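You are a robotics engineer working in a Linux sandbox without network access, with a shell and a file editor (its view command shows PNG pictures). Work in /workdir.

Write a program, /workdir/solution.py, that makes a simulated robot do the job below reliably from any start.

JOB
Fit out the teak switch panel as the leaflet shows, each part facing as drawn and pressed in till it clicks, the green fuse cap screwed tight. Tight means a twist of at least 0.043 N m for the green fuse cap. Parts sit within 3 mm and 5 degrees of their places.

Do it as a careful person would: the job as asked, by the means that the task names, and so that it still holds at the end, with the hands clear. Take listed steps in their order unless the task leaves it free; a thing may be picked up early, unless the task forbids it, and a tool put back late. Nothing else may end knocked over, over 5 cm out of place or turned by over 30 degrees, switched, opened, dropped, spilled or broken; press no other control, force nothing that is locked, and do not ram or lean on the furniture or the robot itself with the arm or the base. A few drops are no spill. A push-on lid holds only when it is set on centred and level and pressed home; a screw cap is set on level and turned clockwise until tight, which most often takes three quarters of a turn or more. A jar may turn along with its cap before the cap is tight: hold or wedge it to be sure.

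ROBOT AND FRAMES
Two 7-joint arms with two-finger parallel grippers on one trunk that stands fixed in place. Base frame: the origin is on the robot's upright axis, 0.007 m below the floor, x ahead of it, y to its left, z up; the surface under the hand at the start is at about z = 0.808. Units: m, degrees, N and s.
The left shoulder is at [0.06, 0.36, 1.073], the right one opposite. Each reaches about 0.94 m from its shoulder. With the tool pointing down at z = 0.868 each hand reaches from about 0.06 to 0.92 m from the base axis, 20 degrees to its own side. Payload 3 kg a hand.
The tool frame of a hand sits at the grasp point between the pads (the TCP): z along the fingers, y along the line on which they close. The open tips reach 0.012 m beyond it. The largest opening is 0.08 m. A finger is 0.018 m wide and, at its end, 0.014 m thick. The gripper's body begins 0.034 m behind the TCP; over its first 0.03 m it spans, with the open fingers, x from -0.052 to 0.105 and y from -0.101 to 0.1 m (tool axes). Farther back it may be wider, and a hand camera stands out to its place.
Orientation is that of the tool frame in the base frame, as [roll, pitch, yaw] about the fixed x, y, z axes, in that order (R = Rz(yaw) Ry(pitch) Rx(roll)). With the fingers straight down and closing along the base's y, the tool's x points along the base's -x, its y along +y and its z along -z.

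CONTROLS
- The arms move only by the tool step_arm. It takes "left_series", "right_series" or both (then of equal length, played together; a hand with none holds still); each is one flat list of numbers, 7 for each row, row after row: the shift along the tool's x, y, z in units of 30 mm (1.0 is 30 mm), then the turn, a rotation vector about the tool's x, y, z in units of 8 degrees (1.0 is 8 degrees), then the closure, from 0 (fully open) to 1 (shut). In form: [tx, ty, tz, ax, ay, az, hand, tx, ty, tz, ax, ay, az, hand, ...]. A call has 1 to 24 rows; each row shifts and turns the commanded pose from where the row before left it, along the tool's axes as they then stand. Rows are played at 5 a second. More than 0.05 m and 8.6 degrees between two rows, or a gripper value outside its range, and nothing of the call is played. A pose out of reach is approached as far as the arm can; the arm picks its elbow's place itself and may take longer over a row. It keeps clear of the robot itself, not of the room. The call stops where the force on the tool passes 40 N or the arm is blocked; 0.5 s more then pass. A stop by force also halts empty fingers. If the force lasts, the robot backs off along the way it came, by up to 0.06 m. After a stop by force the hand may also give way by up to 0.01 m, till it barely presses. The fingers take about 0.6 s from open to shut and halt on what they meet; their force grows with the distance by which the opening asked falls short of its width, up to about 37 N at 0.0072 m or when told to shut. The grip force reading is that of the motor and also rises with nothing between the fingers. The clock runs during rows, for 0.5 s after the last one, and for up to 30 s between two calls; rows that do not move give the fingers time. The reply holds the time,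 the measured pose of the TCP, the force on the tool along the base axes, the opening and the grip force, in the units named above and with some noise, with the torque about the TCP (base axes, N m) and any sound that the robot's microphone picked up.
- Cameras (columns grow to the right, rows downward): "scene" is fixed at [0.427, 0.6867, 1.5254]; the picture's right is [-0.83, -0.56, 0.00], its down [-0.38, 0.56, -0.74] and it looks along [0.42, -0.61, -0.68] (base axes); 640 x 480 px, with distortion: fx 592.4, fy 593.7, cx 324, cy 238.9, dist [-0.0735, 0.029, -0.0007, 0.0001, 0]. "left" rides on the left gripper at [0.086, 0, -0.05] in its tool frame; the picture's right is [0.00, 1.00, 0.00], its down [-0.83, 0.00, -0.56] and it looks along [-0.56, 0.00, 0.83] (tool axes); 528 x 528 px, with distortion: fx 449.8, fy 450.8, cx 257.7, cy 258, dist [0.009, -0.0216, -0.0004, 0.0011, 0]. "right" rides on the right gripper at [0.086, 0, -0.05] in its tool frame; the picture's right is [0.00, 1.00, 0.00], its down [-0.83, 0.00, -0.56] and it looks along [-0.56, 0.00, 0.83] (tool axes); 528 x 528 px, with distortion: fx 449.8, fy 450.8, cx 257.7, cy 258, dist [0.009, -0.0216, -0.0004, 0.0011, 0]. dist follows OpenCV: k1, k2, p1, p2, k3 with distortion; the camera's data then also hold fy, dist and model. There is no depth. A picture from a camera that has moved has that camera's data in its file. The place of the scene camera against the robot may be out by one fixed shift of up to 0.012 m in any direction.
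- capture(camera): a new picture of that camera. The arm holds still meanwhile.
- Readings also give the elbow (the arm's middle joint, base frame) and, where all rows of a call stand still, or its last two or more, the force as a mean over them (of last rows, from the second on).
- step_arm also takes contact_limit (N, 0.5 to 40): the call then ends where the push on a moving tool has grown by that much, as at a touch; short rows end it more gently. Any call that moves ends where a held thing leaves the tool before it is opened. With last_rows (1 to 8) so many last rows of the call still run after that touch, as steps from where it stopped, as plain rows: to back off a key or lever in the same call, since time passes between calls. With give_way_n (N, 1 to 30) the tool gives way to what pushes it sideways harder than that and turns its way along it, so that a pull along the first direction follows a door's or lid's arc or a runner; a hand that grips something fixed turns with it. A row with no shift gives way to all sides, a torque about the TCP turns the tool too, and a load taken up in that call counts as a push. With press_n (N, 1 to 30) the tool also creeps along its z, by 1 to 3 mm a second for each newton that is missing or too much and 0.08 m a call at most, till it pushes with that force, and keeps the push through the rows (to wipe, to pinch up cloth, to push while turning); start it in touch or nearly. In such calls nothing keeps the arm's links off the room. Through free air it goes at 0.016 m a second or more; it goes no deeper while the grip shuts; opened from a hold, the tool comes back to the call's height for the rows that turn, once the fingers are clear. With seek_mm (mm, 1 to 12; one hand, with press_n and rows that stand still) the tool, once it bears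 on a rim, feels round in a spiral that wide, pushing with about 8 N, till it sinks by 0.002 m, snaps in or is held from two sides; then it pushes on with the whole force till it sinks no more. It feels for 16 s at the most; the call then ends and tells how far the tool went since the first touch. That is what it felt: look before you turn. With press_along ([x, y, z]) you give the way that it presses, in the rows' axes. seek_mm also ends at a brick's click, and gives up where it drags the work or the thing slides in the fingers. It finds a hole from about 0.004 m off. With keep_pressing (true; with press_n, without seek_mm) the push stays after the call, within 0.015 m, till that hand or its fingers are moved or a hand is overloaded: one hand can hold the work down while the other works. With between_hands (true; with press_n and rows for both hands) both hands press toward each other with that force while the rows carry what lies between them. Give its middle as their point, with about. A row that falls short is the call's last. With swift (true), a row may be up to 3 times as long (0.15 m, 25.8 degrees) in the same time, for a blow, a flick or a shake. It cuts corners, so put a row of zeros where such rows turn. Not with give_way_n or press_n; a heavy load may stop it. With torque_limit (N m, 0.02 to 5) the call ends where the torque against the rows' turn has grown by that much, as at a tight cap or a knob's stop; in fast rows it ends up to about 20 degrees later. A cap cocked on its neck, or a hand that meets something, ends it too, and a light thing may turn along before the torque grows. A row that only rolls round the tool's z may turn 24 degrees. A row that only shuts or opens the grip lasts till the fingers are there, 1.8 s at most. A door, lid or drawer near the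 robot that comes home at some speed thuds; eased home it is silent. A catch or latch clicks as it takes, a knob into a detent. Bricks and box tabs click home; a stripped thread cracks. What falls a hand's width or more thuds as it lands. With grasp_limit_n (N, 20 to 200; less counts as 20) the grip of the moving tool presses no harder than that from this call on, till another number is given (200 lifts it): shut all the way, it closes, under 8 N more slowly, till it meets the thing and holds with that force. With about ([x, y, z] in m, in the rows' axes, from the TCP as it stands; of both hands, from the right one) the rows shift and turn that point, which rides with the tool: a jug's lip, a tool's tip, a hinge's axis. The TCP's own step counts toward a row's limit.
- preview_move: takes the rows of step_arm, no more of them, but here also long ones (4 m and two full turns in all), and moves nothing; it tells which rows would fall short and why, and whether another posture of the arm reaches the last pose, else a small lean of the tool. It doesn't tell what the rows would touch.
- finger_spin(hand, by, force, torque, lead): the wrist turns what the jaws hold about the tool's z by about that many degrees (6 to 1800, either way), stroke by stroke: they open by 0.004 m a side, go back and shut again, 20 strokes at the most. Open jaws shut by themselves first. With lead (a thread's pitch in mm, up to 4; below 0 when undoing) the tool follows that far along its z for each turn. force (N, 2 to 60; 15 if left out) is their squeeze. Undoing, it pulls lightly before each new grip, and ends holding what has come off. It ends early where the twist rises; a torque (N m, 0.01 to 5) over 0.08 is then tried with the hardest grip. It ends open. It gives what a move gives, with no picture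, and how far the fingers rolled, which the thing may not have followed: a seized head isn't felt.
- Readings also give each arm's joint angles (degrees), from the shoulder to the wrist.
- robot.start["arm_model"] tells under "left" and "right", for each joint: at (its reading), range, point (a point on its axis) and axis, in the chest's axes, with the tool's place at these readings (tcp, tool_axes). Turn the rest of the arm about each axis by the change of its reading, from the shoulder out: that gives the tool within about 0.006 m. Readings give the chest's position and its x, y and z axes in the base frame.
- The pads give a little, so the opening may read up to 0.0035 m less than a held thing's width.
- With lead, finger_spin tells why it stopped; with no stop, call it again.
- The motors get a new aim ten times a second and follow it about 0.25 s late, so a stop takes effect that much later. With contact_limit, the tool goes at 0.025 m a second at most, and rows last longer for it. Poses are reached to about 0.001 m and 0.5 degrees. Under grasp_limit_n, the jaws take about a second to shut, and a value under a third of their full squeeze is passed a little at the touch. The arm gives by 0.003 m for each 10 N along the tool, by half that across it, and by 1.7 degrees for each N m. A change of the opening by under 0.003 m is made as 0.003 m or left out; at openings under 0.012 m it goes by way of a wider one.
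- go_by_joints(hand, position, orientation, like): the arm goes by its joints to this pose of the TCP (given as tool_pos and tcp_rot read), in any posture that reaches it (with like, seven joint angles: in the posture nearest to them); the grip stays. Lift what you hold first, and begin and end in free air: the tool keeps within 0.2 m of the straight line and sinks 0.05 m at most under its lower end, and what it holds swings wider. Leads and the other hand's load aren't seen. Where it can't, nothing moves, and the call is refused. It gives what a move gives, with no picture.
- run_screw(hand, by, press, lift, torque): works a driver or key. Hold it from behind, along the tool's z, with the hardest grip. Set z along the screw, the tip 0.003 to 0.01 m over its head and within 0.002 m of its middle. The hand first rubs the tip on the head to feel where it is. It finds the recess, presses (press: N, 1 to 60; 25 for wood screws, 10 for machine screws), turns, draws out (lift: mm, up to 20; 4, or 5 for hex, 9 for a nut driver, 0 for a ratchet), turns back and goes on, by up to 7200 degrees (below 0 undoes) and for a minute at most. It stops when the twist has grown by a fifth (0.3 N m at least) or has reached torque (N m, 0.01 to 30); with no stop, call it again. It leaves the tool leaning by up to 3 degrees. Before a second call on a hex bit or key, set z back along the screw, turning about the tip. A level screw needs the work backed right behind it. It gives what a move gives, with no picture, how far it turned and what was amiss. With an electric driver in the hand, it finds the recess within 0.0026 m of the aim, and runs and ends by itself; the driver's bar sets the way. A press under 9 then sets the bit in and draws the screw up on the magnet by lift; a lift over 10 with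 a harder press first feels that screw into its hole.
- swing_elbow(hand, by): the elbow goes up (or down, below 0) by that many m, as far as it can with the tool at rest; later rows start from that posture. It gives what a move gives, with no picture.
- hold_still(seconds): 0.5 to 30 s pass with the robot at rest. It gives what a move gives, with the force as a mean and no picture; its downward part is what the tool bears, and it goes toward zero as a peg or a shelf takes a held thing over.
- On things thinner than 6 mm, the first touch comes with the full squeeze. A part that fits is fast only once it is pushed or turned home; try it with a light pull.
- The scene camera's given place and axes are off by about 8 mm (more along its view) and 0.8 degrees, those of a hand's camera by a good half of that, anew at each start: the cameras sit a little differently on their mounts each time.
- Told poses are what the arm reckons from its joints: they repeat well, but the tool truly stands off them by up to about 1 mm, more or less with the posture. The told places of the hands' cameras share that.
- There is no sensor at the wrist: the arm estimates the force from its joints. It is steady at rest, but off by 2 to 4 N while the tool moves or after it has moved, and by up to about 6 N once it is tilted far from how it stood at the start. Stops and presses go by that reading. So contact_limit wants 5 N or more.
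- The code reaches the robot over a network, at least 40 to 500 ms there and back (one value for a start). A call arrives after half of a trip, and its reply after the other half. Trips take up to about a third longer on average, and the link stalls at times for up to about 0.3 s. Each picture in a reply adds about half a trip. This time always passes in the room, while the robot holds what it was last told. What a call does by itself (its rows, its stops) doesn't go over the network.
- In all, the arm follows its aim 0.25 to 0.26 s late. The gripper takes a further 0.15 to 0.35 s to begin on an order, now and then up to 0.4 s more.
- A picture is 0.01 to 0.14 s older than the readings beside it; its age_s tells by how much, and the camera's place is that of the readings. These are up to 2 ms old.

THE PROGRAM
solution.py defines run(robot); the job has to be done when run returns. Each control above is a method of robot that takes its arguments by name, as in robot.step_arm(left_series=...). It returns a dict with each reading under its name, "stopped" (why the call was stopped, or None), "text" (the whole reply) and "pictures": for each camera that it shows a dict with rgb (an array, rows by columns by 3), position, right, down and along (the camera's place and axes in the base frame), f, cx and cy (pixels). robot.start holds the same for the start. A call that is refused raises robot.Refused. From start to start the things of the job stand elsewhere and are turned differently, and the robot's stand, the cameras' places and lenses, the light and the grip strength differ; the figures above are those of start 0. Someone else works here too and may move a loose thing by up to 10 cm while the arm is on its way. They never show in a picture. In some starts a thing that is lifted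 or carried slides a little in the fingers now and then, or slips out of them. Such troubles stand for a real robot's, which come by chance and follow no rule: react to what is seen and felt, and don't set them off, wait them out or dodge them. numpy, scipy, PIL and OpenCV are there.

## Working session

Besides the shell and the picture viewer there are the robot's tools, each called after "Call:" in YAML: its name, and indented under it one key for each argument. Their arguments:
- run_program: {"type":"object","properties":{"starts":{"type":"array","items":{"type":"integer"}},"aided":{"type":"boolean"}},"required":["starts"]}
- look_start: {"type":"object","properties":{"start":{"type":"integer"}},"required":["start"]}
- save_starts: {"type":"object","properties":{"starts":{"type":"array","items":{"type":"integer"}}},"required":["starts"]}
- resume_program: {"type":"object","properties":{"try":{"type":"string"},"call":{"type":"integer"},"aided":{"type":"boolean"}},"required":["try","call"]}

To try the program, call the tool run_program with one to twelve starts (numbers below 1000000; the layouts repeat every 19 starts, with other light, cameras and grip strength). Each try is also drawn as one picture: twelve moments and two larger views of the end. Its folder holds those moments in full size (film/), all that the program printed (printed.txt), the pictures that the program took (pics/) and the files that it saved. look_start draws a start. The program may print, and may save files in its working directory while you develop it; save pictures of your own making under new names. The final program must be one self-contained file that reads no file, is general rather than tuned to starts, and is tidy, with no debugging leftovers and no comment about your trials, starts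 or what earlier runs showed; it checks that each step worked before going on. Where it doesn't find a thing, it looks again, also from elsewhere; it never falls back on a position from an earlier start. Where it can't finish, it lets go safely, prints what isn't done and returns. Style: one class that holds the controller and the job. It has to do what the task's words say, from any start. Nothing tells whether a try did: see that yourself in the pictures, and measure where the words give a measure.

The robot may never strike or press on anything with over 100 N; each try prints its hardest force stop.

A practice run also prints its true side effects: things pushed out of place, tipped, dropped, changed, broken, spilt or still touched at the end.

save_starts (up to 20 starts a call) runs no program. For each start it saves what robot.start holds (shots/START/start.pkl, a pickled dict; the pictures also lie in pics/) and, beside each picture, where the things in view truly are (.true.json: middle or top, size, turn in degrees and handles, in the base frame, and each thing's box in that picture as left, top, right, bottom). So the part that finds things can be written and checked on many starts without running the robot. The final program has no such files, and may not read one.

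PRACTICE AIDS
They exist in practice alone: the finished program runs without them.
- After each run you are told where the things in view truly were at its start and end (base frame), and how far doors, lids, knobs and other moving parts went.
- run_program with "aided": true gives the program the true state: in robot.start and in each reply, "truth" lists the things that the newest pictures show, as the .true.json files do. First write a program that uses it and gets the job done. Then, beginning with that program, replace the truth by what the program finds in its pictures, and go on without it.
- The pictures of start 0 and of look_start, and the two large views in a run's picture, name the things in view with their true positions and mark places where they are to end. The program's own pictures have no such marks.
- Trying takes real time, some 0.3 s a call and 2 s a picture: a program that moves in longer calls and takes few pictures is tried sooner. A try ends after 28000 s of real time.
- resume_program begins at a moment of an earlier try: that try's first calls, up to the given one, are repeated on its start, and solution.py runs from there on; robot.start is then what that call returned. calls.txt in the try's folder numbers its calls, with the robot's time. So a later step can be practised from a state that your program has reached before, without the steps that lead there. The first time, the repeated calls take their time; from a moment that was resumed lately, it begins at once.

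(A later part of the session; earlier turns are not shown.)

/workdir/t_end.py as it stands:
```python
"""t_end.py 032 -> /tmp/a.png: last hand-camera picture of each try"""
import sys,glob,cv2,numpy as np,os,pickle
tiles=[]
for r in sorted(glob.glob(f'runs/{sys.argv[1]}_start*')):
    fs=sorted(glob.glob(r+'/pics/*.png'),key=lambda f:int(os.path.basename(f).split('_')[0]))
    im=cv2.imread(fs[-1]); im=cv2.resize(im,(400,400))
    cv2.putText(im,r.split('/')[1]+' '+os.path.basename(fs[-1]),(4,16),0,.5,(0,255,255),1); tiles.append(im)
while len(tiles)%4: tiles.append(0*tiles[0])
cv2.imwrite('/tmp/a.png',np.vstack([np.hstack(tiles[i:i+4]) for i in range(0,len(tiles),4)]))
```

Call:
run_program:
  starts: [98,99,100,101,102,103,104,105,106,107]

```text
start 98: the program ran to its end; ended at 2735 s after 1300 calls; force stops 0; side effects: none; picture: runs/048_start98/film.png
truly, at the start (base frame, m): pilot lamp module middle [0.653, -0.226, 0.81], turned 150.0 degrees; fuse holder module middle [0.826, -0.233, 0.809], turned 116.0 degrees; white switch module middle [0.649, 0.126, 0.81], turned -155.0 degrees; white switch module middle [0.734, 0.304, 0.81], turned -129.0 degrees; white switch module middle [0.683, 0.215, 0.81], turned -3.0 degrees; white switch module middle [0.931, 0.316, 0.81], turned 1.0 degrees; fan regulator module middle [0.837, 0.133, 0.82], turned 5.0 degrees; red main switch module middle [0.65, -0.304, 0.817], turned 24.0 degrees; grey blank module middle [0.756, 0.117, 0.809], turned -61.0 degrees; white switch module middle [0.614, -0.08, 0.809], turned -176.0 degrees; socket module middle [0.739, -0.234, 0.815], turned 159.0 degrees; white switch module middle [0.674, -0.391, 0.81], turned 8.0 degrees; blue bell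 push module middle [0.619, 0.026, 0.809], turned -96.0 degrees; blue cover frame middle [0.913, 0.231, 0.804], turned 6.0 degrees; blue cover frame middle [0.902, -0.311, 0.804], turned -1.0 degrees; green fuse cap middle [0.826, -0.311, 0.808], turned -125.0 degrees
truly, at the end (base frame, m): pilot lamp module middle [0.793, 0.034, 0.84], turned -90.0 degrees; fuse holder module middle [0.793, 0.011, 0.84], turned -90.0 degrees; white switch module middle [0.793, -0.035, 0.842], turned -90.0 degrees; white switch module middle [0.793, -0.058, 0.841], turned -90.0 degrees; white switch module middle [0.793, -0.012, 0.841], turned -90.0 degrees; white switch module middle [0.793, -0.081, 0.842], turned -90.0 degrees; fan regulator module middle [0.792, -0.116, 0.844], turned -90.0 degrees; red main switch module middle [0.708, 0.023, 0.841], turned -90.0 degrees; grey blank module middle [0.708, -0.012, 0.84], turned 89.0 degrees; white switch module middle [0.707, -0.104, 0.842], turned -90.0 degrees; socket module middle [0.707, -0.069, 0.839], turned -90.0 degrees; white switch module middle [0.707, -0.035, 0.842], turned -90.0 degrees; blue bell push module middle [0.708, -0.127, 0.841], turned -90.0 degrees; blue cover frame middle [0.708, -0.046, 0.85], turned -90.0 degrees; blue cover frame middle [0.793, -0.047, 0.85], turned 90.0 degrees; green fuse cap middle [0.792, 0.011, 0.861], turned -86.0 degrees
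Trouble: the blank is no longer where it was.
Trouble: the socket has left the fingers.
Trouble: the switch has left the fingers.
All parts have clicked home and the fuse cap is tight.

start 99: the program ran to its end; ended at 2039 s after 1013 calls; force stops 0; side effects: none; picture: runs/048_start99/film.png
truly, at the start (base frame, m): pilot lamp module middle [0.761, -0.244, 0.818], turned -56.0 degrees; fuse holder module middle [0.801, -0.401, 0.818], turned 0.0 degrees; white switch module middle [0.638, 0.115, 0.818], turned 152.0 degrees; white switch module middle [0.747, 0.203, 0.818], turned -99.0 degrees; white switch module middle [0.688, 0.266, 0.818], turned -176.0 degrees; white switch module middle [0.961, 0.292, 0.818], turned 70.0 degrees; fan regulator module middle [0.737, 0.134, 0.829], turned -169.0 degrees; red main switch module middle [0.682, -0.238, 0.826], turned 171.0 degrees; grey blank module middle [0.616, 0.23, 0.818], turned -112.0 degrees; white switch module middle [0.612, -0.392, 0.818], turned -121.0 degrees; socket module middle [0.697, -0.319, 0.824], turned 150.0 degrees; white switch module middle [0.605, -0.311, 0.818], turned 23.0 degrees; blue bell push module middle [0.652, 0.173, 0.825], turned -96.0 degrees; blue cover frame middle [0.91, 0.186, 0.812], turned -8.0 degrees; blue cover frame middle [0.851, -0.331, 0.812], turned -6.0 degrees; green fuse cap middle [0.815, -0.339, 0.816], turned 178.0 degrees
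truly, at the end (base frame, m): pilot lamp module middle [0.768, 0.017, 0.849], turned 84.0 degrees; fuse holder module middle [0.765, -0.006, 0.849], turned 84.0 degrees; white switch module middle [0.676, -0.043, 0.85], turned -96.0 degrees; white switch module middle [0.76, -0.052, 0.85], turned -97.0 degrees; white switch module middle [0.763, -0.029, 0.851], turned -96.0 degrees; white switch module middle [0.669, -0.111, 0.85], turned -96.0 degrees; fan regulator module middle [0.752, -0.132, 0.853], turned -96.0 degrees; red main switch module middle [0.682, 0.014, 0.85], turned -96.0 degrees; grey blank module middle [0.679, -0.02, 0.848], turned -96.0 degrees; white switch module middle [0.756, -0.097, 0.85], turned -96.0 degrees; socket module middle [0.672, -0.077, 0.848], turned -96.0 degrees; white switch module middle [0.758, -0.075, 0.85], turned -96.0 degrees; blue bell push module middle [0.667, -0.134, 0.849], turned -96.0 degrees; blue cover frame middle [0.675, -0.054, 0.858], turned -96.0 degrees; blue cover frame middle [0.759, -0.063, 0.858], turned 84.0 degrees; green fuse cap middle [0.764, -0.006, 0.869], turned -66.0 degrees
All parts have clicked home and the fuse cap is tight.

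start 100: the program ran to its end; ended at 1970 s after 1005 calls; force stops 0; side effects: none; picture: runs/048_start100/film.png
truly, at the start (base frame, m): pilot lamp module middle [0.65, -0.172, 0.82], turned 101.0 degrees; fuse holder module middle [0.678, -0.27, 0.825], turned -88.0 degrees; white switch module middle [0.64, 0.288, 0.82], turned 5.0 degrees; white switch module middle [0.712, 0.174, 0.82], turned 80.0 degrees; white switch module middle [0.705, 0.351, 0.82], turned 147.0 degrees; white switch module middle [0.798, 0.182, 0.82], turned -85.0 degrees; fan regulator module middle [0.871, 0.356, 0.83], turned -32.0 degrees; red main switch module middle [0.739, -0.175, 0.827], turned -87.0 degrees; grey blank module middle [0.765, 0.262, 0.819], turned 78.0 degrees; white switch module middle [0.633, -0.22, 0.82], turned 69.0 degrees; socket module middle [0.749, -0.257, 0.825], turned -92.0 degrees; white switch module middle [0.662, -0.333, 0.82], turned 148.0 degrees; blue bell push module middle [0.699, 0.262, 0.827], turned -76.0 degrees; blue cover frame middle [0.915, 0.269, 0.814], turned -1.0 degrees; blue cover frame middle [0.909, -0.251, 0.814], turned -1.0 degrees; green fuse cap middle [0.818, -0.176, 0.818], turned 113.0 degrees
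truly, at the end (base frame, m): pilot lamp module middle [0.792, 0.089, 0.851], turned 89.0 degrees; fuse holder module middle [0.792, 0.066, 0.85], turned -91.0 degrees; white switch module middle [0.707, 0.021, 0.851], turned -90.0 degrees; white switch module middle [0.792, -0.026, 0.851], turned -90.0 degrees; white switch module middle [0.792, 0.02, 0.851], turned -91.0 degrees; white switch module middle [0.792, -0.003, 0.851], turned -91.0 degrees; fan regulator module middle [0.791, -0.061, 0.854], turned -90.0 degrees; red main switch module middle [0.708, 0.078, 0.851], turned -91.0 degrees; grey blank module middle [0.707, 0.044, 0.85], turned -91.0 degrees; white switch module middle [0.792, 0.043, 0.851], turned -91.0 degrees; socket module middle [0.707, -0.014, 0.849], turned -90.0 degrees; white switch module middle [0.707, -0.048, 0.852], turned -90.0 degrees; blue bell push module middle [0.707, -0.071, 0.851], turned -90.0 degrees; blue cover frame middle [0.707, 0.009, 0.86], turned 89.0 degrees; blue cover frame middle [0.792, 0.008, 0.86], turned 90.0 degrees; green fuse cap middle [0.792, 0.066, 0.87], turned -82.0 degrees
Trouble: the switch is no longer where it was.
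All parts have clicked home and the fuse cap is tight.

start 101: the program ran to its end; ended at 2368 s after 1070 calls; force stops 0; side effects: none; picture: runs/048_start101/film.png
truly, at the start (base frame, m): pilot lamp module middle [0.653, -0.411, 0.812], turned 46.0 degrees; fuse holder module middle [0.952, -0.412, 0.812], turned -101.0 degrees; white switch module middle [0.617, 0.039, 0.811], turned 102.0 degrees; white switch module middle [0.655, 0.145, 0.812], turned -48.0 degrees; white switch module middle [0.865, 0.303, 0.812], turned 101.0 degrees; white switch module middle [0.715, 0.313, 0.812], turned 5.0 degrees; fan regulator module middle [0.729, 0.145, 0.822], turned -86.0 degrees; red main switch module middle [0.712, -0.228, 0.819], turned -84.0 degrees; grey blank module middle [0.718, 0.219, 0.812], turned -10.0 degrees; white switch module middle [0.618, -0.191, 0.812], turned -163.0 degrees; socket module middle [0.711, -0.321, 0.818], turned -91.0 degrees; white switch module middle [0.818, -0.245, 0.812], turned 98.0 degrees; blue bell push module middle [0.641, 0.274, 0.812], turned -116.0 degrees; blue cover frame middle [0.907, 0.215, 0.806], turned 10.0 degrees; blue cover frame middle [0.905, -0.317, 0.806], turned 0.0 degrees; green fuse cap middle [0.88, -0.405, 0.81], turned -77.0 degrees
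truly, at the end (base frame, m): pilot lamp module middle [0.788, 0.025, 0.843], turned -90.0 degrees; fuse holder module middle [0.787, 0.001, 0.842], turned -91.0 degrees; white switch module middle [0.702, -0.113, 0.843], turned -91.0 degrees; white switch module middle [0.787, -0.021, 0.844], turned -91.0 degrees; white switch module middle [0.787, -0.067, 0.844], turned -91.0 degrees; white switch module middle [0.787, -0.044, 0.843], turned -91.0 degrees; fan regulator module middle [0.786, -0.125, 0.846], turned -91.0 degrees; red main switch module middle [0.703, 0.014, 0.843], turned -91.0 degrees; grey blank module middle [0.703, -0.021, 0.842], turned 89.0 degrees; white switch module middle [0.702, -0.044, 0.844], turned -91.0 degrees; socket module middle [0.702, -0.078, 0.842], turned -91.0 degrees; white switch module middle [0.786, -0.09, 0.843], turned -91.0 degrees; blue bell push module middle [0.701, -0.136, 0.843], turned 89.0 degrees; blue cover frame middle [0.702, -0.055, 0.852], turned -91.0 degrees; blue cover frame middle [0.787, -0.056, 0.852], turned 89.0 degrees; green fuse cap middle [0.787, 0.001, 0.863], turned -42.0 degrees
Trouble: the fuse holder has left the fingers.
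All parts have clicked home and the fuse cap is tight.

start 102: the program ran to its end; ended at 3504 s after 1748 calls; force stops 0; side effects: none; picture: runs/048_start102/film.png
truly, at the start (base frame, m): pilot lamp module middle [0.629, -0.25, 0.813], turned -93.0 degrees; fuse holder module middle [0.664, -0.328, 0.813], turned 5.0 degrees; white switch module middle [0.768, 0.24, 0.813], turned 68.0 degrees; white switch module middle [0.654, 0.225, 0.813], turned 102.0 degrees; white switch module middle [0.671, 0.288, 0.813], turned -14.0 degrees; white switch module middle [0.934, 0.233, 0.813], turned 137.0 degrees; fan regulator module middle [0.771, 0.077, 0.823], turned -96.0 degrees; red main switch module middle [0.821, -0.439, 0.82], turned 103.0 degrees; grey blank module middle [0.833, 0.236, 0.813], turned -95.0 degrees; white switch module middle [0.58, -0.174, 0.813], turned 86.0 degrees; socket module middle [0.734, -0.262, 0.819], turned -87.0 degrees; white switch module middle [0.585, -0.429, 0.82], turned -88.0 degrees; blue bell push module middle [0.661, 0.098, 0.813], turned -135.0 degrees; blue cover frame middle [0.903, 0.155, 0.807], turned -6.0 degrees; blue cover frame middle [0.848, -0.362, 0.807], turned -6.0 degrees; green fuse cap middle [0.6, -0.35, 0.811], turned 175.0 degrees
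truly, at the end (base frame, m): pilot lamp module middle [0.767, -0.012, 0.844], turned -96.0 degrees; fuse holder module middle [0.764, -0.035, 0.843], turned -96.0 degrees; white switch module middle [0.754, -0.127, 0.846], turned -96.0 degrees; white switch module middle [0.756, -0.104, 0.845], turned -96.0 degrees; white switch module middle [0.759, -0.081, 0.845], turned -96.0 degrees; white switch module middle [0.674, -0.072, 0.845], turned -96.0 degrees; fan regulator module middle [0.75, -0.161, 0.847], turned -96.0 degrees; red main switch module middle [0.681, -0.014, 0.844], turned -96.0 degrees; grey blank module middle [0.677, -0.049, 0.843], turned 84.0 degrees; white switch module middle [0.667, -0.14, 0.845], turned -96.0 degrees; socket module middle [0.671, -0.106, 0.843], turned -96.0 degrees; white switch module middle [0.761, -0.058, 0.845], turned -96.0 degrees; blue bell push module middle [0.665, -0.163, 0.844], turned 84.0 degrees; blue cover frame middle [0.673, -0.083, 0.853], turned -96.0 degrees; blue cover frame middle [0.758, -0.092, 0.853], turned 84.0 degrees; green fuse cap middle [0.625, -0.316, 0.811], turned 159.0 degrees
Trouble: the switch is no longer where it was.
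Trouble: the panel is no longer where it was.
Trouble: the panel is no longer where it was.
Trouble: the panel is no longer where it was.
Trouble: the fuse cap does not go to its place in this grip.
Trouble: something lies where the fuse cap was to be set down.
Trouble: the fuse cap cannot be taken hold of.
Trouble: the fuse cap cannot be taken hold of.
Trouble: the fuse cap cannot be taken hold of.
Trouble: the fuse cap cannot be taken hold of.
Trouble: the fuse cap cannot be taken hold of.
Trouble: the fuse cap cannot be taken hold of.
Trouble: the fuse cap cannot be taken hold of.
Stopping: the fuse cap could not be fitted. Left to fit: fuse cap.

start 103: the program ran to its end; ended at 2089 s after 1056 calls; force stops 0; side effects: none; picture: runs/048_start103/film.png
truly, at the start (base frame, m): pilot lamp module middle [0.636, -0.126, 0.824], turned -76.0 degrees; fuse holder module middle [0.661, -0.191, 0.817], turned 141.0 degrees; white switch module middle [0.751, 0.381, 0.817], turned 32.0 degrees; white switch module middle [0.621, 0.201, 0.817], turned -118.0 degrees; white switch module middle [0.583, 0.409, 0.817], turned 29.0 degrees; white switch module middle [0.59, 0.307, 0.817], turned -44.0 degrees; fan regulator module middle [0.692, 0.278, 0.827], turned -92.0 degrees; red main switch module middle [0.752, -0.141, 0.824], turned -111.0 degrees; grey blank module middle [0.659, 0.375, 0.817], turned 77.0 degrees; white switch module middle [0.85, -0.287, 0.817], turned -4.0 degrees; socket module middle [0.739, -0.212, 0.823], turned -84.0 degrees; white switch module middle [0.661, -0.34, 0.817], turned 2.0 degrees; blue bell push module middle [0.735, 0.21, 0.817], turned 8.0 degrees; blue cover frame middle [0.841, 0.313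, 0.811], turned 5.0 degrees; blue cover frame middle [0.885, -0.205, 0.811], turned 5.0 degrees; green fuse cap middle [0.662, -0.275, 0.815], turned -29.0 degrees
truly, at the end (base frame, m): pilot lamp module middle [0.736, 0.123, 0.848], turned -85.0 degrees; fuse holder module middle [0.738, 0.1, 0.847], turned -85.0 degrees; white switch module middle [0.746, 0.009, 0.849], turned -85.0 degrees; white switch module middle [0.744, 0.032, 0.849], turned -85.0 degrees; white switch module middle [0.743, 0.055, 0.849], turned -85.0 degrees; white switch module middle [0.74, 0.077, 0.849], turned -85.0 degrees; fan regulator module middle [0.75, -0.026, 0.852], turned -85.0 degrees; red main switch module middle [0.652, 0.104, 0.849], turned -85.0 degrees; grey blank module middle [0.656, 0.07, 0.847], turned 95.0 degrees; white switch module middle [0.658, 0.047, 0.849], turned -84.0 degrees; socket module middle [0.661, 0.013, 0.847], turned -85.0 degrees; white switch module middle [0.664, -0.022, 0.849], turned -85.0 degrees; blue bell push module middle [0.666, -0.045, 0.848], turned 95.0 degrees; blue cover frame middle [0.743, 0.043, 0.857], turned -85.0 degrees; blue cover frame middle [0.659, 0.035, 0.857], turned -85.0 degrees; green fuse cap middle [0.738, 0.1, 0.868], turned -54.0 degrees
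Trouble: the bell push has left the fingers.
All parts have clicked home and the fuse cap is tight.

start 104: the program ran to its end; ended at 2076 s after 1093 calls; force stops 1, the hardest at 40 N; side effects: none; picture: runs/048_start104/film.png
truly, at the start (base frame, m): pilot lamp module middle [0.666, -0.129, 0.808], turned 138.0 degrees; fuse holder module middle [0.646, -0.28, 0.808], turned 83.0 degrees; white switch module middle [0.634, 0.213, 0.808], turned 93.0 degrees; white switch module middle [0.648, 0.35, 0.808], turned -137.0 degrees; white switch module middle [0.662, 0.429, 0.808], turned 90.0 degrees; white switch module middle [0.886, 0.416, 0.808], turned -52.0 degrees; fan regulator module middle [0.743, 0.228, 0.818], turned -126.0 degrees; red main switch module middle [0.741, -0.114, 0.815], turned -105.0 degrees; grey blank module middle [0.739, 0.407, 0.808], turned 120.0 degrees; white switch module middle [0.658, -0.201, 0.815], turned -65.0 degrees; socket module middle [0.745, -0.199, 0.813], turned -169.0 degrees; white switch module middle [0.816, -0.108, 0.808], turned -161.0 degrees; blue bell push module middle [0.642, 0.276, 0.808], turned -83.0 degrees; blue cover frame middle [0.878, 0.327, 0.802], turned 3.0 degrees; blue cover frame middle [0.908, -0.192, 0.802], turned 3.0 degrees; green fuse cap middle [0.68, -0.331, 0.806], turned -162.0 degrees
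truly, at the end (base frame, m): pilot lamp module middle [0.777, 0.138, 0.839], turned 92.0 degrees; fuse holder module middle [0.777, 0.115, 0.838], turned -89.0 degrees; white switch module middle [0.693, 0.067, 0.84], turned -89.0 degrees; white switch module middle [0.778, 0.069, 0.839], turned -89.0 degrees; white switch module middle [0.779, 0.046, 0.84], turned -89.0 degrees; white switch module middle [0.779, 0.023, 0.84], turned -89.0 degrees; fan regulator module middle [0.78, -0.012, 0.842], turned -89.0 degrees; red main switch module middle [0.692, 0.124, 0.839], turned -89.0 degrees; grey blank module middle [0.693, 0.09, 0.838], turned 91.0 degrees; white switch module middle [0.778, 0.092, 0.84], turned -89.0 degrees; socket module middle [0.694, 0.033, 0.838], turned -89.0 degrees; white switch module middle [0.694, -0.002, 0.84], turned -89.0 degrees; blue bell push module middle [0.695, -0.025, 0.839], turned 91.0 degrees; blue cover frame middle [0.778, 0.057, 0.848], turned -89.0 degrees; blue cover frame middle [0.693, 0.055, 0.848], turned 91.0 degrees; green fuse cap middle [0.777, 0.115, 0.858], turned -8.0 degrees
All parts have clicked home and the fuse cap is tight.

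start 105: the program ran to its end; ended at 2384 s after 1272 calls; force stops 0; side effects: none; picture: runs/048_start105/film.png
truly, at the start (base frame, m): pilot lamp module middle [0.723, -0.15, 0.816], turned -126.0 degrees; fuse holder module middle [0.674, -0.279, 0.816], turned -31.0 degrees; white switch module middle [0.735, 0.197, 0.816], turned -88.0 degrees; white switch module middle [0.896, 0.366, 0.816], turned -39.0 degrees; white switch module middle [0.652, 0.368, 0.816], turned -135.0 degrees; white switch module middle [0.8, 0.365, 0.816], turned 5.0 degrees; fan regulator module middle [0.684, 0.276, 0.827], turned -175.0 degrees; red main switch module middle [0.799, -0.172, 0.824], turned -126.0 degrees; grey blank module middle [0.787, 0.287, 0.816], turned -172.0 degrees; white switch module middle [0.657, -0.204, 0.824], turned -100.0 degrees; socket module middle [0.748, -0.24, 0.822], turned -95.0 degrees; white switch module middle [0.842, -0.345, 0.816], turned -3.0 degrees; blue bell push module middle [0.834, 0.185, 0.816], turned -79.0 degrees; blue cover frame middle [0.928, 0.278, 0.811], turned -1.0 degrees; blue cover frame middle [0.899, -0.255, 0.811], turned -3.0 degrees; green fuse cap middle [0.649, -0.347, 0.815], turned 162.0 degrees
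truly, at the end (base frame, m): pilot lamp module middle [0.797, 0.089, 0.847], turned -93.0 degrees; fuse holder module middle [0.795, 0.066, 0.847], turned 87.0 degrees; white switch module middle [0.793, 0.02, 0.848], turned -93.0 degrees; white switch module middle [0.792, -0.026, 0.848], turned -93.0 degrees; white switch module middle [0.709, 0.024, 0.849], turned -93.0 degrees; white switch module middle [0.792, -0.003, 0.848], turned -93.0 degrees; fan regulator module middle [0.79, -0.06, 0.851], turned -93.0 degrees; red main switch module middle [0.711, 0.082, 0.848], turned -93.0 degrees; grey blank module middle [0.71, 0.047, 0.847], turned -93.0 degrees; white switch module middle [0.794, 0.043, 0.849], turned -93.0 degrees; socket module middle [0.707, -0.01, 0.846], turned -93.0 degrees; white switch module middle [0.705, -0.044, 0.848], turned -93.0 degrees; blue bell push module middle [0.705, -0.067, 0.848], turned 87.0 degrees; blue cover frame middle [0.708, 0.013, 0.857], turned 88.0 degrees; blue cover frame middle [0.793, 0.009, 0.857], turned 87.0 degrees; green fuse cap middle [0.795, 0.066, 0.868], turned -51.0 degrees
Trouble: the main switch has left the fingers.
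Trouble: the blank has left the fingers.
Trouble: the switch is not made out in the fingers.
Trouble: the fingers missed the fuse cap.
All parts have clicked home and the fuse cap is tight.

start 106: the program ran to its end; ended at 2786 s after 1139 calls; force stops 0; side effects: none; picture: runs/048_start106/film.png
truly, at the start (base frame, m): pilot lamp module middle [0.826, -0.238, 0.811], turned 169.0 degrees; fuse holder module middle [0.688, -0.215, 0.817], turned -52.0 degrees; white switch module middle [0.666, 0.294, 0.811], turned -14.0 degrees; white switch module middle [0.622, 0.158, 0.811], turned -176.0 degrees; white switch module middle [0.732, 0.26, 0.811], turned 89.0 degrees; white switch module middle [0.822, 0.293, 0.811], turned -100.0 degrees; fan regulator module middle [0.752, 0.173, 0.822], turned 176.0 degrees; red main switch module middle [0.754, -0.244, 0.819], turned 86.0 degrees; grey blank module middle [0.687, 0.161, 0.811], turned 82.0 degrees; white switch module middle [0.65, -0.297, 0.811], turned -12.0 degrees; socket module middle [0.743, -0.314, 0.817], turned -101.0 degrees; white switch module middle [0.895, -0.379, 0.811], turned -93.0 degrees; blue bell push module middle [0.653, 0.227, 0.811], turned -146.0 degrees; blue cover frame middle [0.91, 0.208, 0.806], turned -1.0 degrees; blue cover frame middle [0.898, -0.312, 0.806], turned -1.0 degrees; green fuse cap middle [0.832, -0.366, 0.81], turned 30.0 degrees
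truly, at the end (base frame, m): pilot lamp module middle [0.787, 0.031, 0.843], turned -91.0 degrees; fuse holder module middle [0.787, 0.007, 0.842], turned -92.0 degrees; white switch module middle [0.785, -0.084, 0.844], turned -91.0 degrees; white switch module middle [0.701, -0.037, 0.844], turned -91.0 degrees; white switch module middle [0.786, -0.061, 0.843], turned -91.0 degrees; white switch module middle [0.786, -0.038, 0.844], turned -91.0 degrees; fan regulator module middle [0.785, -0.119, 0.846], turned -91.0 degrees; red main switch module middle [0.702, 0.021, 0.843], turned -91.0 degrees; grey blank module middle [0.702, -0.014, 0.841], turned 89.0 degrees; white switch module middle [0.786, -0.016, 0.844], turned -91.0 degrees; socket module middle [0.7, -0.071, 0.841], turned -91.0 degrees; white switch module middle [0.7, -0.106, 0.843], turned -91.0 degrees; blue bell push module middle [0.7, -0.129, 0.843], turned 89.0 degrees; blue cover frame middle [0.701, -0.048, 0.852], turned -91.0 degrees; blue cover frame middle [0.786, -0.05, 0.852], turned 89.0 degrees; green fuse cap middle [0.787, 0.007, 0.862], turned 75.0 degrees
Trouble: the regulator has left the fingers.
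Trouble: the switch has left the fingers.
All parts have clicked home and the fuse cap is tight.

start 107: the program ran to its end; ended at 1804 s after 950 calls; force stops 0; side effects: none; picture: runs/048_start107/film.png
truly, at the start (base frame, m): pilot lamp module middle [0.601, -0.366, 0.819], turned -58.0 degrees; fuse holder module middle [0.781, -0.246, 0.818], turned 78.0 degrees; white switch module middle [0.614, 0.144, 0.819], turned -10.0 degrees; white switch module middle [0.662, 0.271, 0.819], turned 120.0 degrees; white switch module middle [0.785, 0.097, 0.819], turned 96.0 degrees; white switch module middle [0.732, 0.251, 0.826], turned -125.0 degrees; fan regulator module middle [0.683, 0.111, 0.829], turned 148.0 degrees; red main switch module middle [0.683, -0.228, 0.826], turned -93.0 degrees; grey blank module middle [0.74, 0.201, 0.824], turned -92.0 degrees; white switch module middle [0.613, -0.252, 0.826], turned -117.0 degrees; socket module middle [0.869, -0.417, 0.824], turned -166.0 degrees; white switch module middle [0.703, -0.332, 0.819], turned 52.0 degrees; blue bell push module middle [0.65, 0.209, 0.826], turned -82.0 degrees; blue cover frame middle [0.906, 0.203, 0.813], turned 0.0 degrees; blue cover frame middle [0.857, -0.334, 0.813], turned -5.0 degrees; green fuse cap middle [0.829, -0.32, 0.817], turned -34.0 degrees
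truly, at the end (base frame, m): pilot lamp module middle [0.768, 0.014, 0.849], turned 85.0 degrees; fuse holder module middle [0.766, -0.009, 0.849], turned -95.0 degrees; white switch module middle [0.677, -0.048, 0.851], turned -95.0 degrees; white switch module middle [0.758, -0.101, 0.851], turned -95.0 degrees; white switch module middle [0.671, -0.116, 0.851], turned -95.0 degrees; white switch module middle [0.762, -0.055, 0.85], turned -94.0 degrees; fan regulator module middle [0.755, -0.135, 0.853], turned -95.0 degrees; red main switch module middle [0.682, 0.01, 0.85], turned -95.0 degrees; grey blank module middle [0.68, -0.025, 0.848], turned 85.0 degrees; white switch module middle [0.764, -0.032, 0.851], turned -95.0 degrees; socket module middle [0.674, -0.082, 0.848], turned -95.0 degrees; white switch module middle [0.76, -0.078, 0.85], turned -95.0 degrees; blue bell push module middle [0.669, -0.139, 0.85], turned -95.0 degrees; blue cover frame middle [0.676, -0.059, 0.859], turned -95.0 degrees; blue cover frame middle [0.761, -0.066, 0.859], turned 85.0 degrees; green fuse cap middle [0.766, -0.009, 0.869], turned -158.0 degrees
Trouble: the blank is no longer where it was.
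All parts have clicked home and the fuse cap is tight.
```

```bash
cd /workdir; python t_end.py 048; cat t_pics.py; ls runs/048_start102/pics | sed 's/.png//' | grep -v json | sort -n | tail -260 | tr '\n' ' ' | sed 's/_left/l/g; s/_right/r/g'
```

```text
"""t_pics.py 034_51:100-160 ... : montage of a try's pictures (turned upright) with TCP positions"""
import glob,json,os,sys,cv2,numpy as np
T=[]
for a in sys.argv[1:]:
    r,n=a.split(':'); lo,hi=(list(map(int,n.split('-')))*2)[:2] if '-' in n else (int(n),int(n)); r=r.replace('_','_start')
    for f in sorted(glob.glob(f'runs/{r}/pics/*.json'),key=lambda f:int(os.path.basename(f).split('_')[0])):
        if lo<=int(os.path.basename(f).split('_')[0])<=hi:
            d=json.load(open(f)); D,A=np.array(d['down']),np.array(d['along']); x=-.83*D-.56*A; z=-.56*D+.83*A; p=np.array(d['position'])-.086*x+.05*z
            im=cv2.imread(f[:-4]+'png'); im=cv2.resize(im if 'scene' in f else im[::-1,::-1],(300,300),interpolation=cv2.INTER_AREA)
            for k,t in enumerate((r[9:]+' '+os.path.basename(f)[:-5],'%.0f %.0f %.0f z %.2f %.2f'%(*p*1000,*z[:2]))): cv2.putText(im,t,(3,14+16*k),0,.5,(0,0,0),3); cv2.putText(im,t,(3,14+16*k),0,.5,(0,255,255),1)
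            T.append(im)
while len(T)%5 and len(T)>5: T.append(0*T[0])
cv2.imwrite('/tmp/a.png',np.vstack([np.hstack(T[i:i+5]) for i in range(0,len(T),5)]))
322r 325r 328r 331r 334r 337r 343l 346l 349l 352l 355l 358l 363r 370r 375r 390r 406l 414l 417l 425l 432l 435l 444r 451r 457r 471r 486r 493r 498r 513r 527l 535l 541l 550r 558r 564r 578r 591r 594r 602r 605r 619r 630r 637r 641r 655r 668l 675l 681l 695l 706l 714l 718l 724l 731l 734l 741l 748l 751l 765l 781r 789r 792r 805r 816r 824r 830r 844r 859l 867l 871l 877l 880l 887l 890l 904l 919r 926r 930r 944r 958l 965l 969l 982l 996r 1003r 1009r 1022r 1034r 1041r 1045r 1058r 1069r 1076r 1080r 1089l 1096l 1100l 1114l 1127l 1130l 1133l 1136l 1140l 1143l 1148r 1151r 1154r 1158r 1161r 1164r 1169l 1176l 1180l 1194l 1197l 1200l 1203l 1206l 1209l 1214r 1217r 1220r 1224r 1227r 1231r 1236l 1243l 1248l 1262l 1265l 1268l 1271l 1275l 1278l 1283r 1286r 1289r 1293r 1297r 1300r 1304l 1311l 1314l 1322r 1325r 1332r 1336r 1345l 1348l 1355l 1358l 1364l 1367l 1374l 1377l 1384l 1391l 1395l 1405r 1412r 1434r 1439r 1442r 1447r 1451r 1455r 1460l 1463l 1466l 1469l 1472l 1475l 1479r 1486r 1489r 1504r 1507r 1511r 1514r 1517r 1520r 1526l 1529l 1532l 1535l 1539l 1542l 1548l 1551l 1554l 1557l 1560l 1563l 1568r 1572r 1575r 1579r 1582r 1585r 1591r 1595r 1598r 1601r 1605r 1609r 1614l 1617l 1620l 1624l 1628l 1631l 1637l 1640l 1643l 1646l 1649l 1652l 1657r 1661r 1665r 1669r 1673r 1677r 1683r 1687r 1690r 1694r 1698r 1702r 1707l 1710l 1714l 1717l 1721l 1724l 1729l 1732l 1735l 1738l 1741l 1744l 1749r 1753r 1756r 1760r 1764r 1768r 1775r 1779r 1783r 1787r 1791r 1794r 1799l 1802l 1805l 1810l 1814l 1817l 
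```

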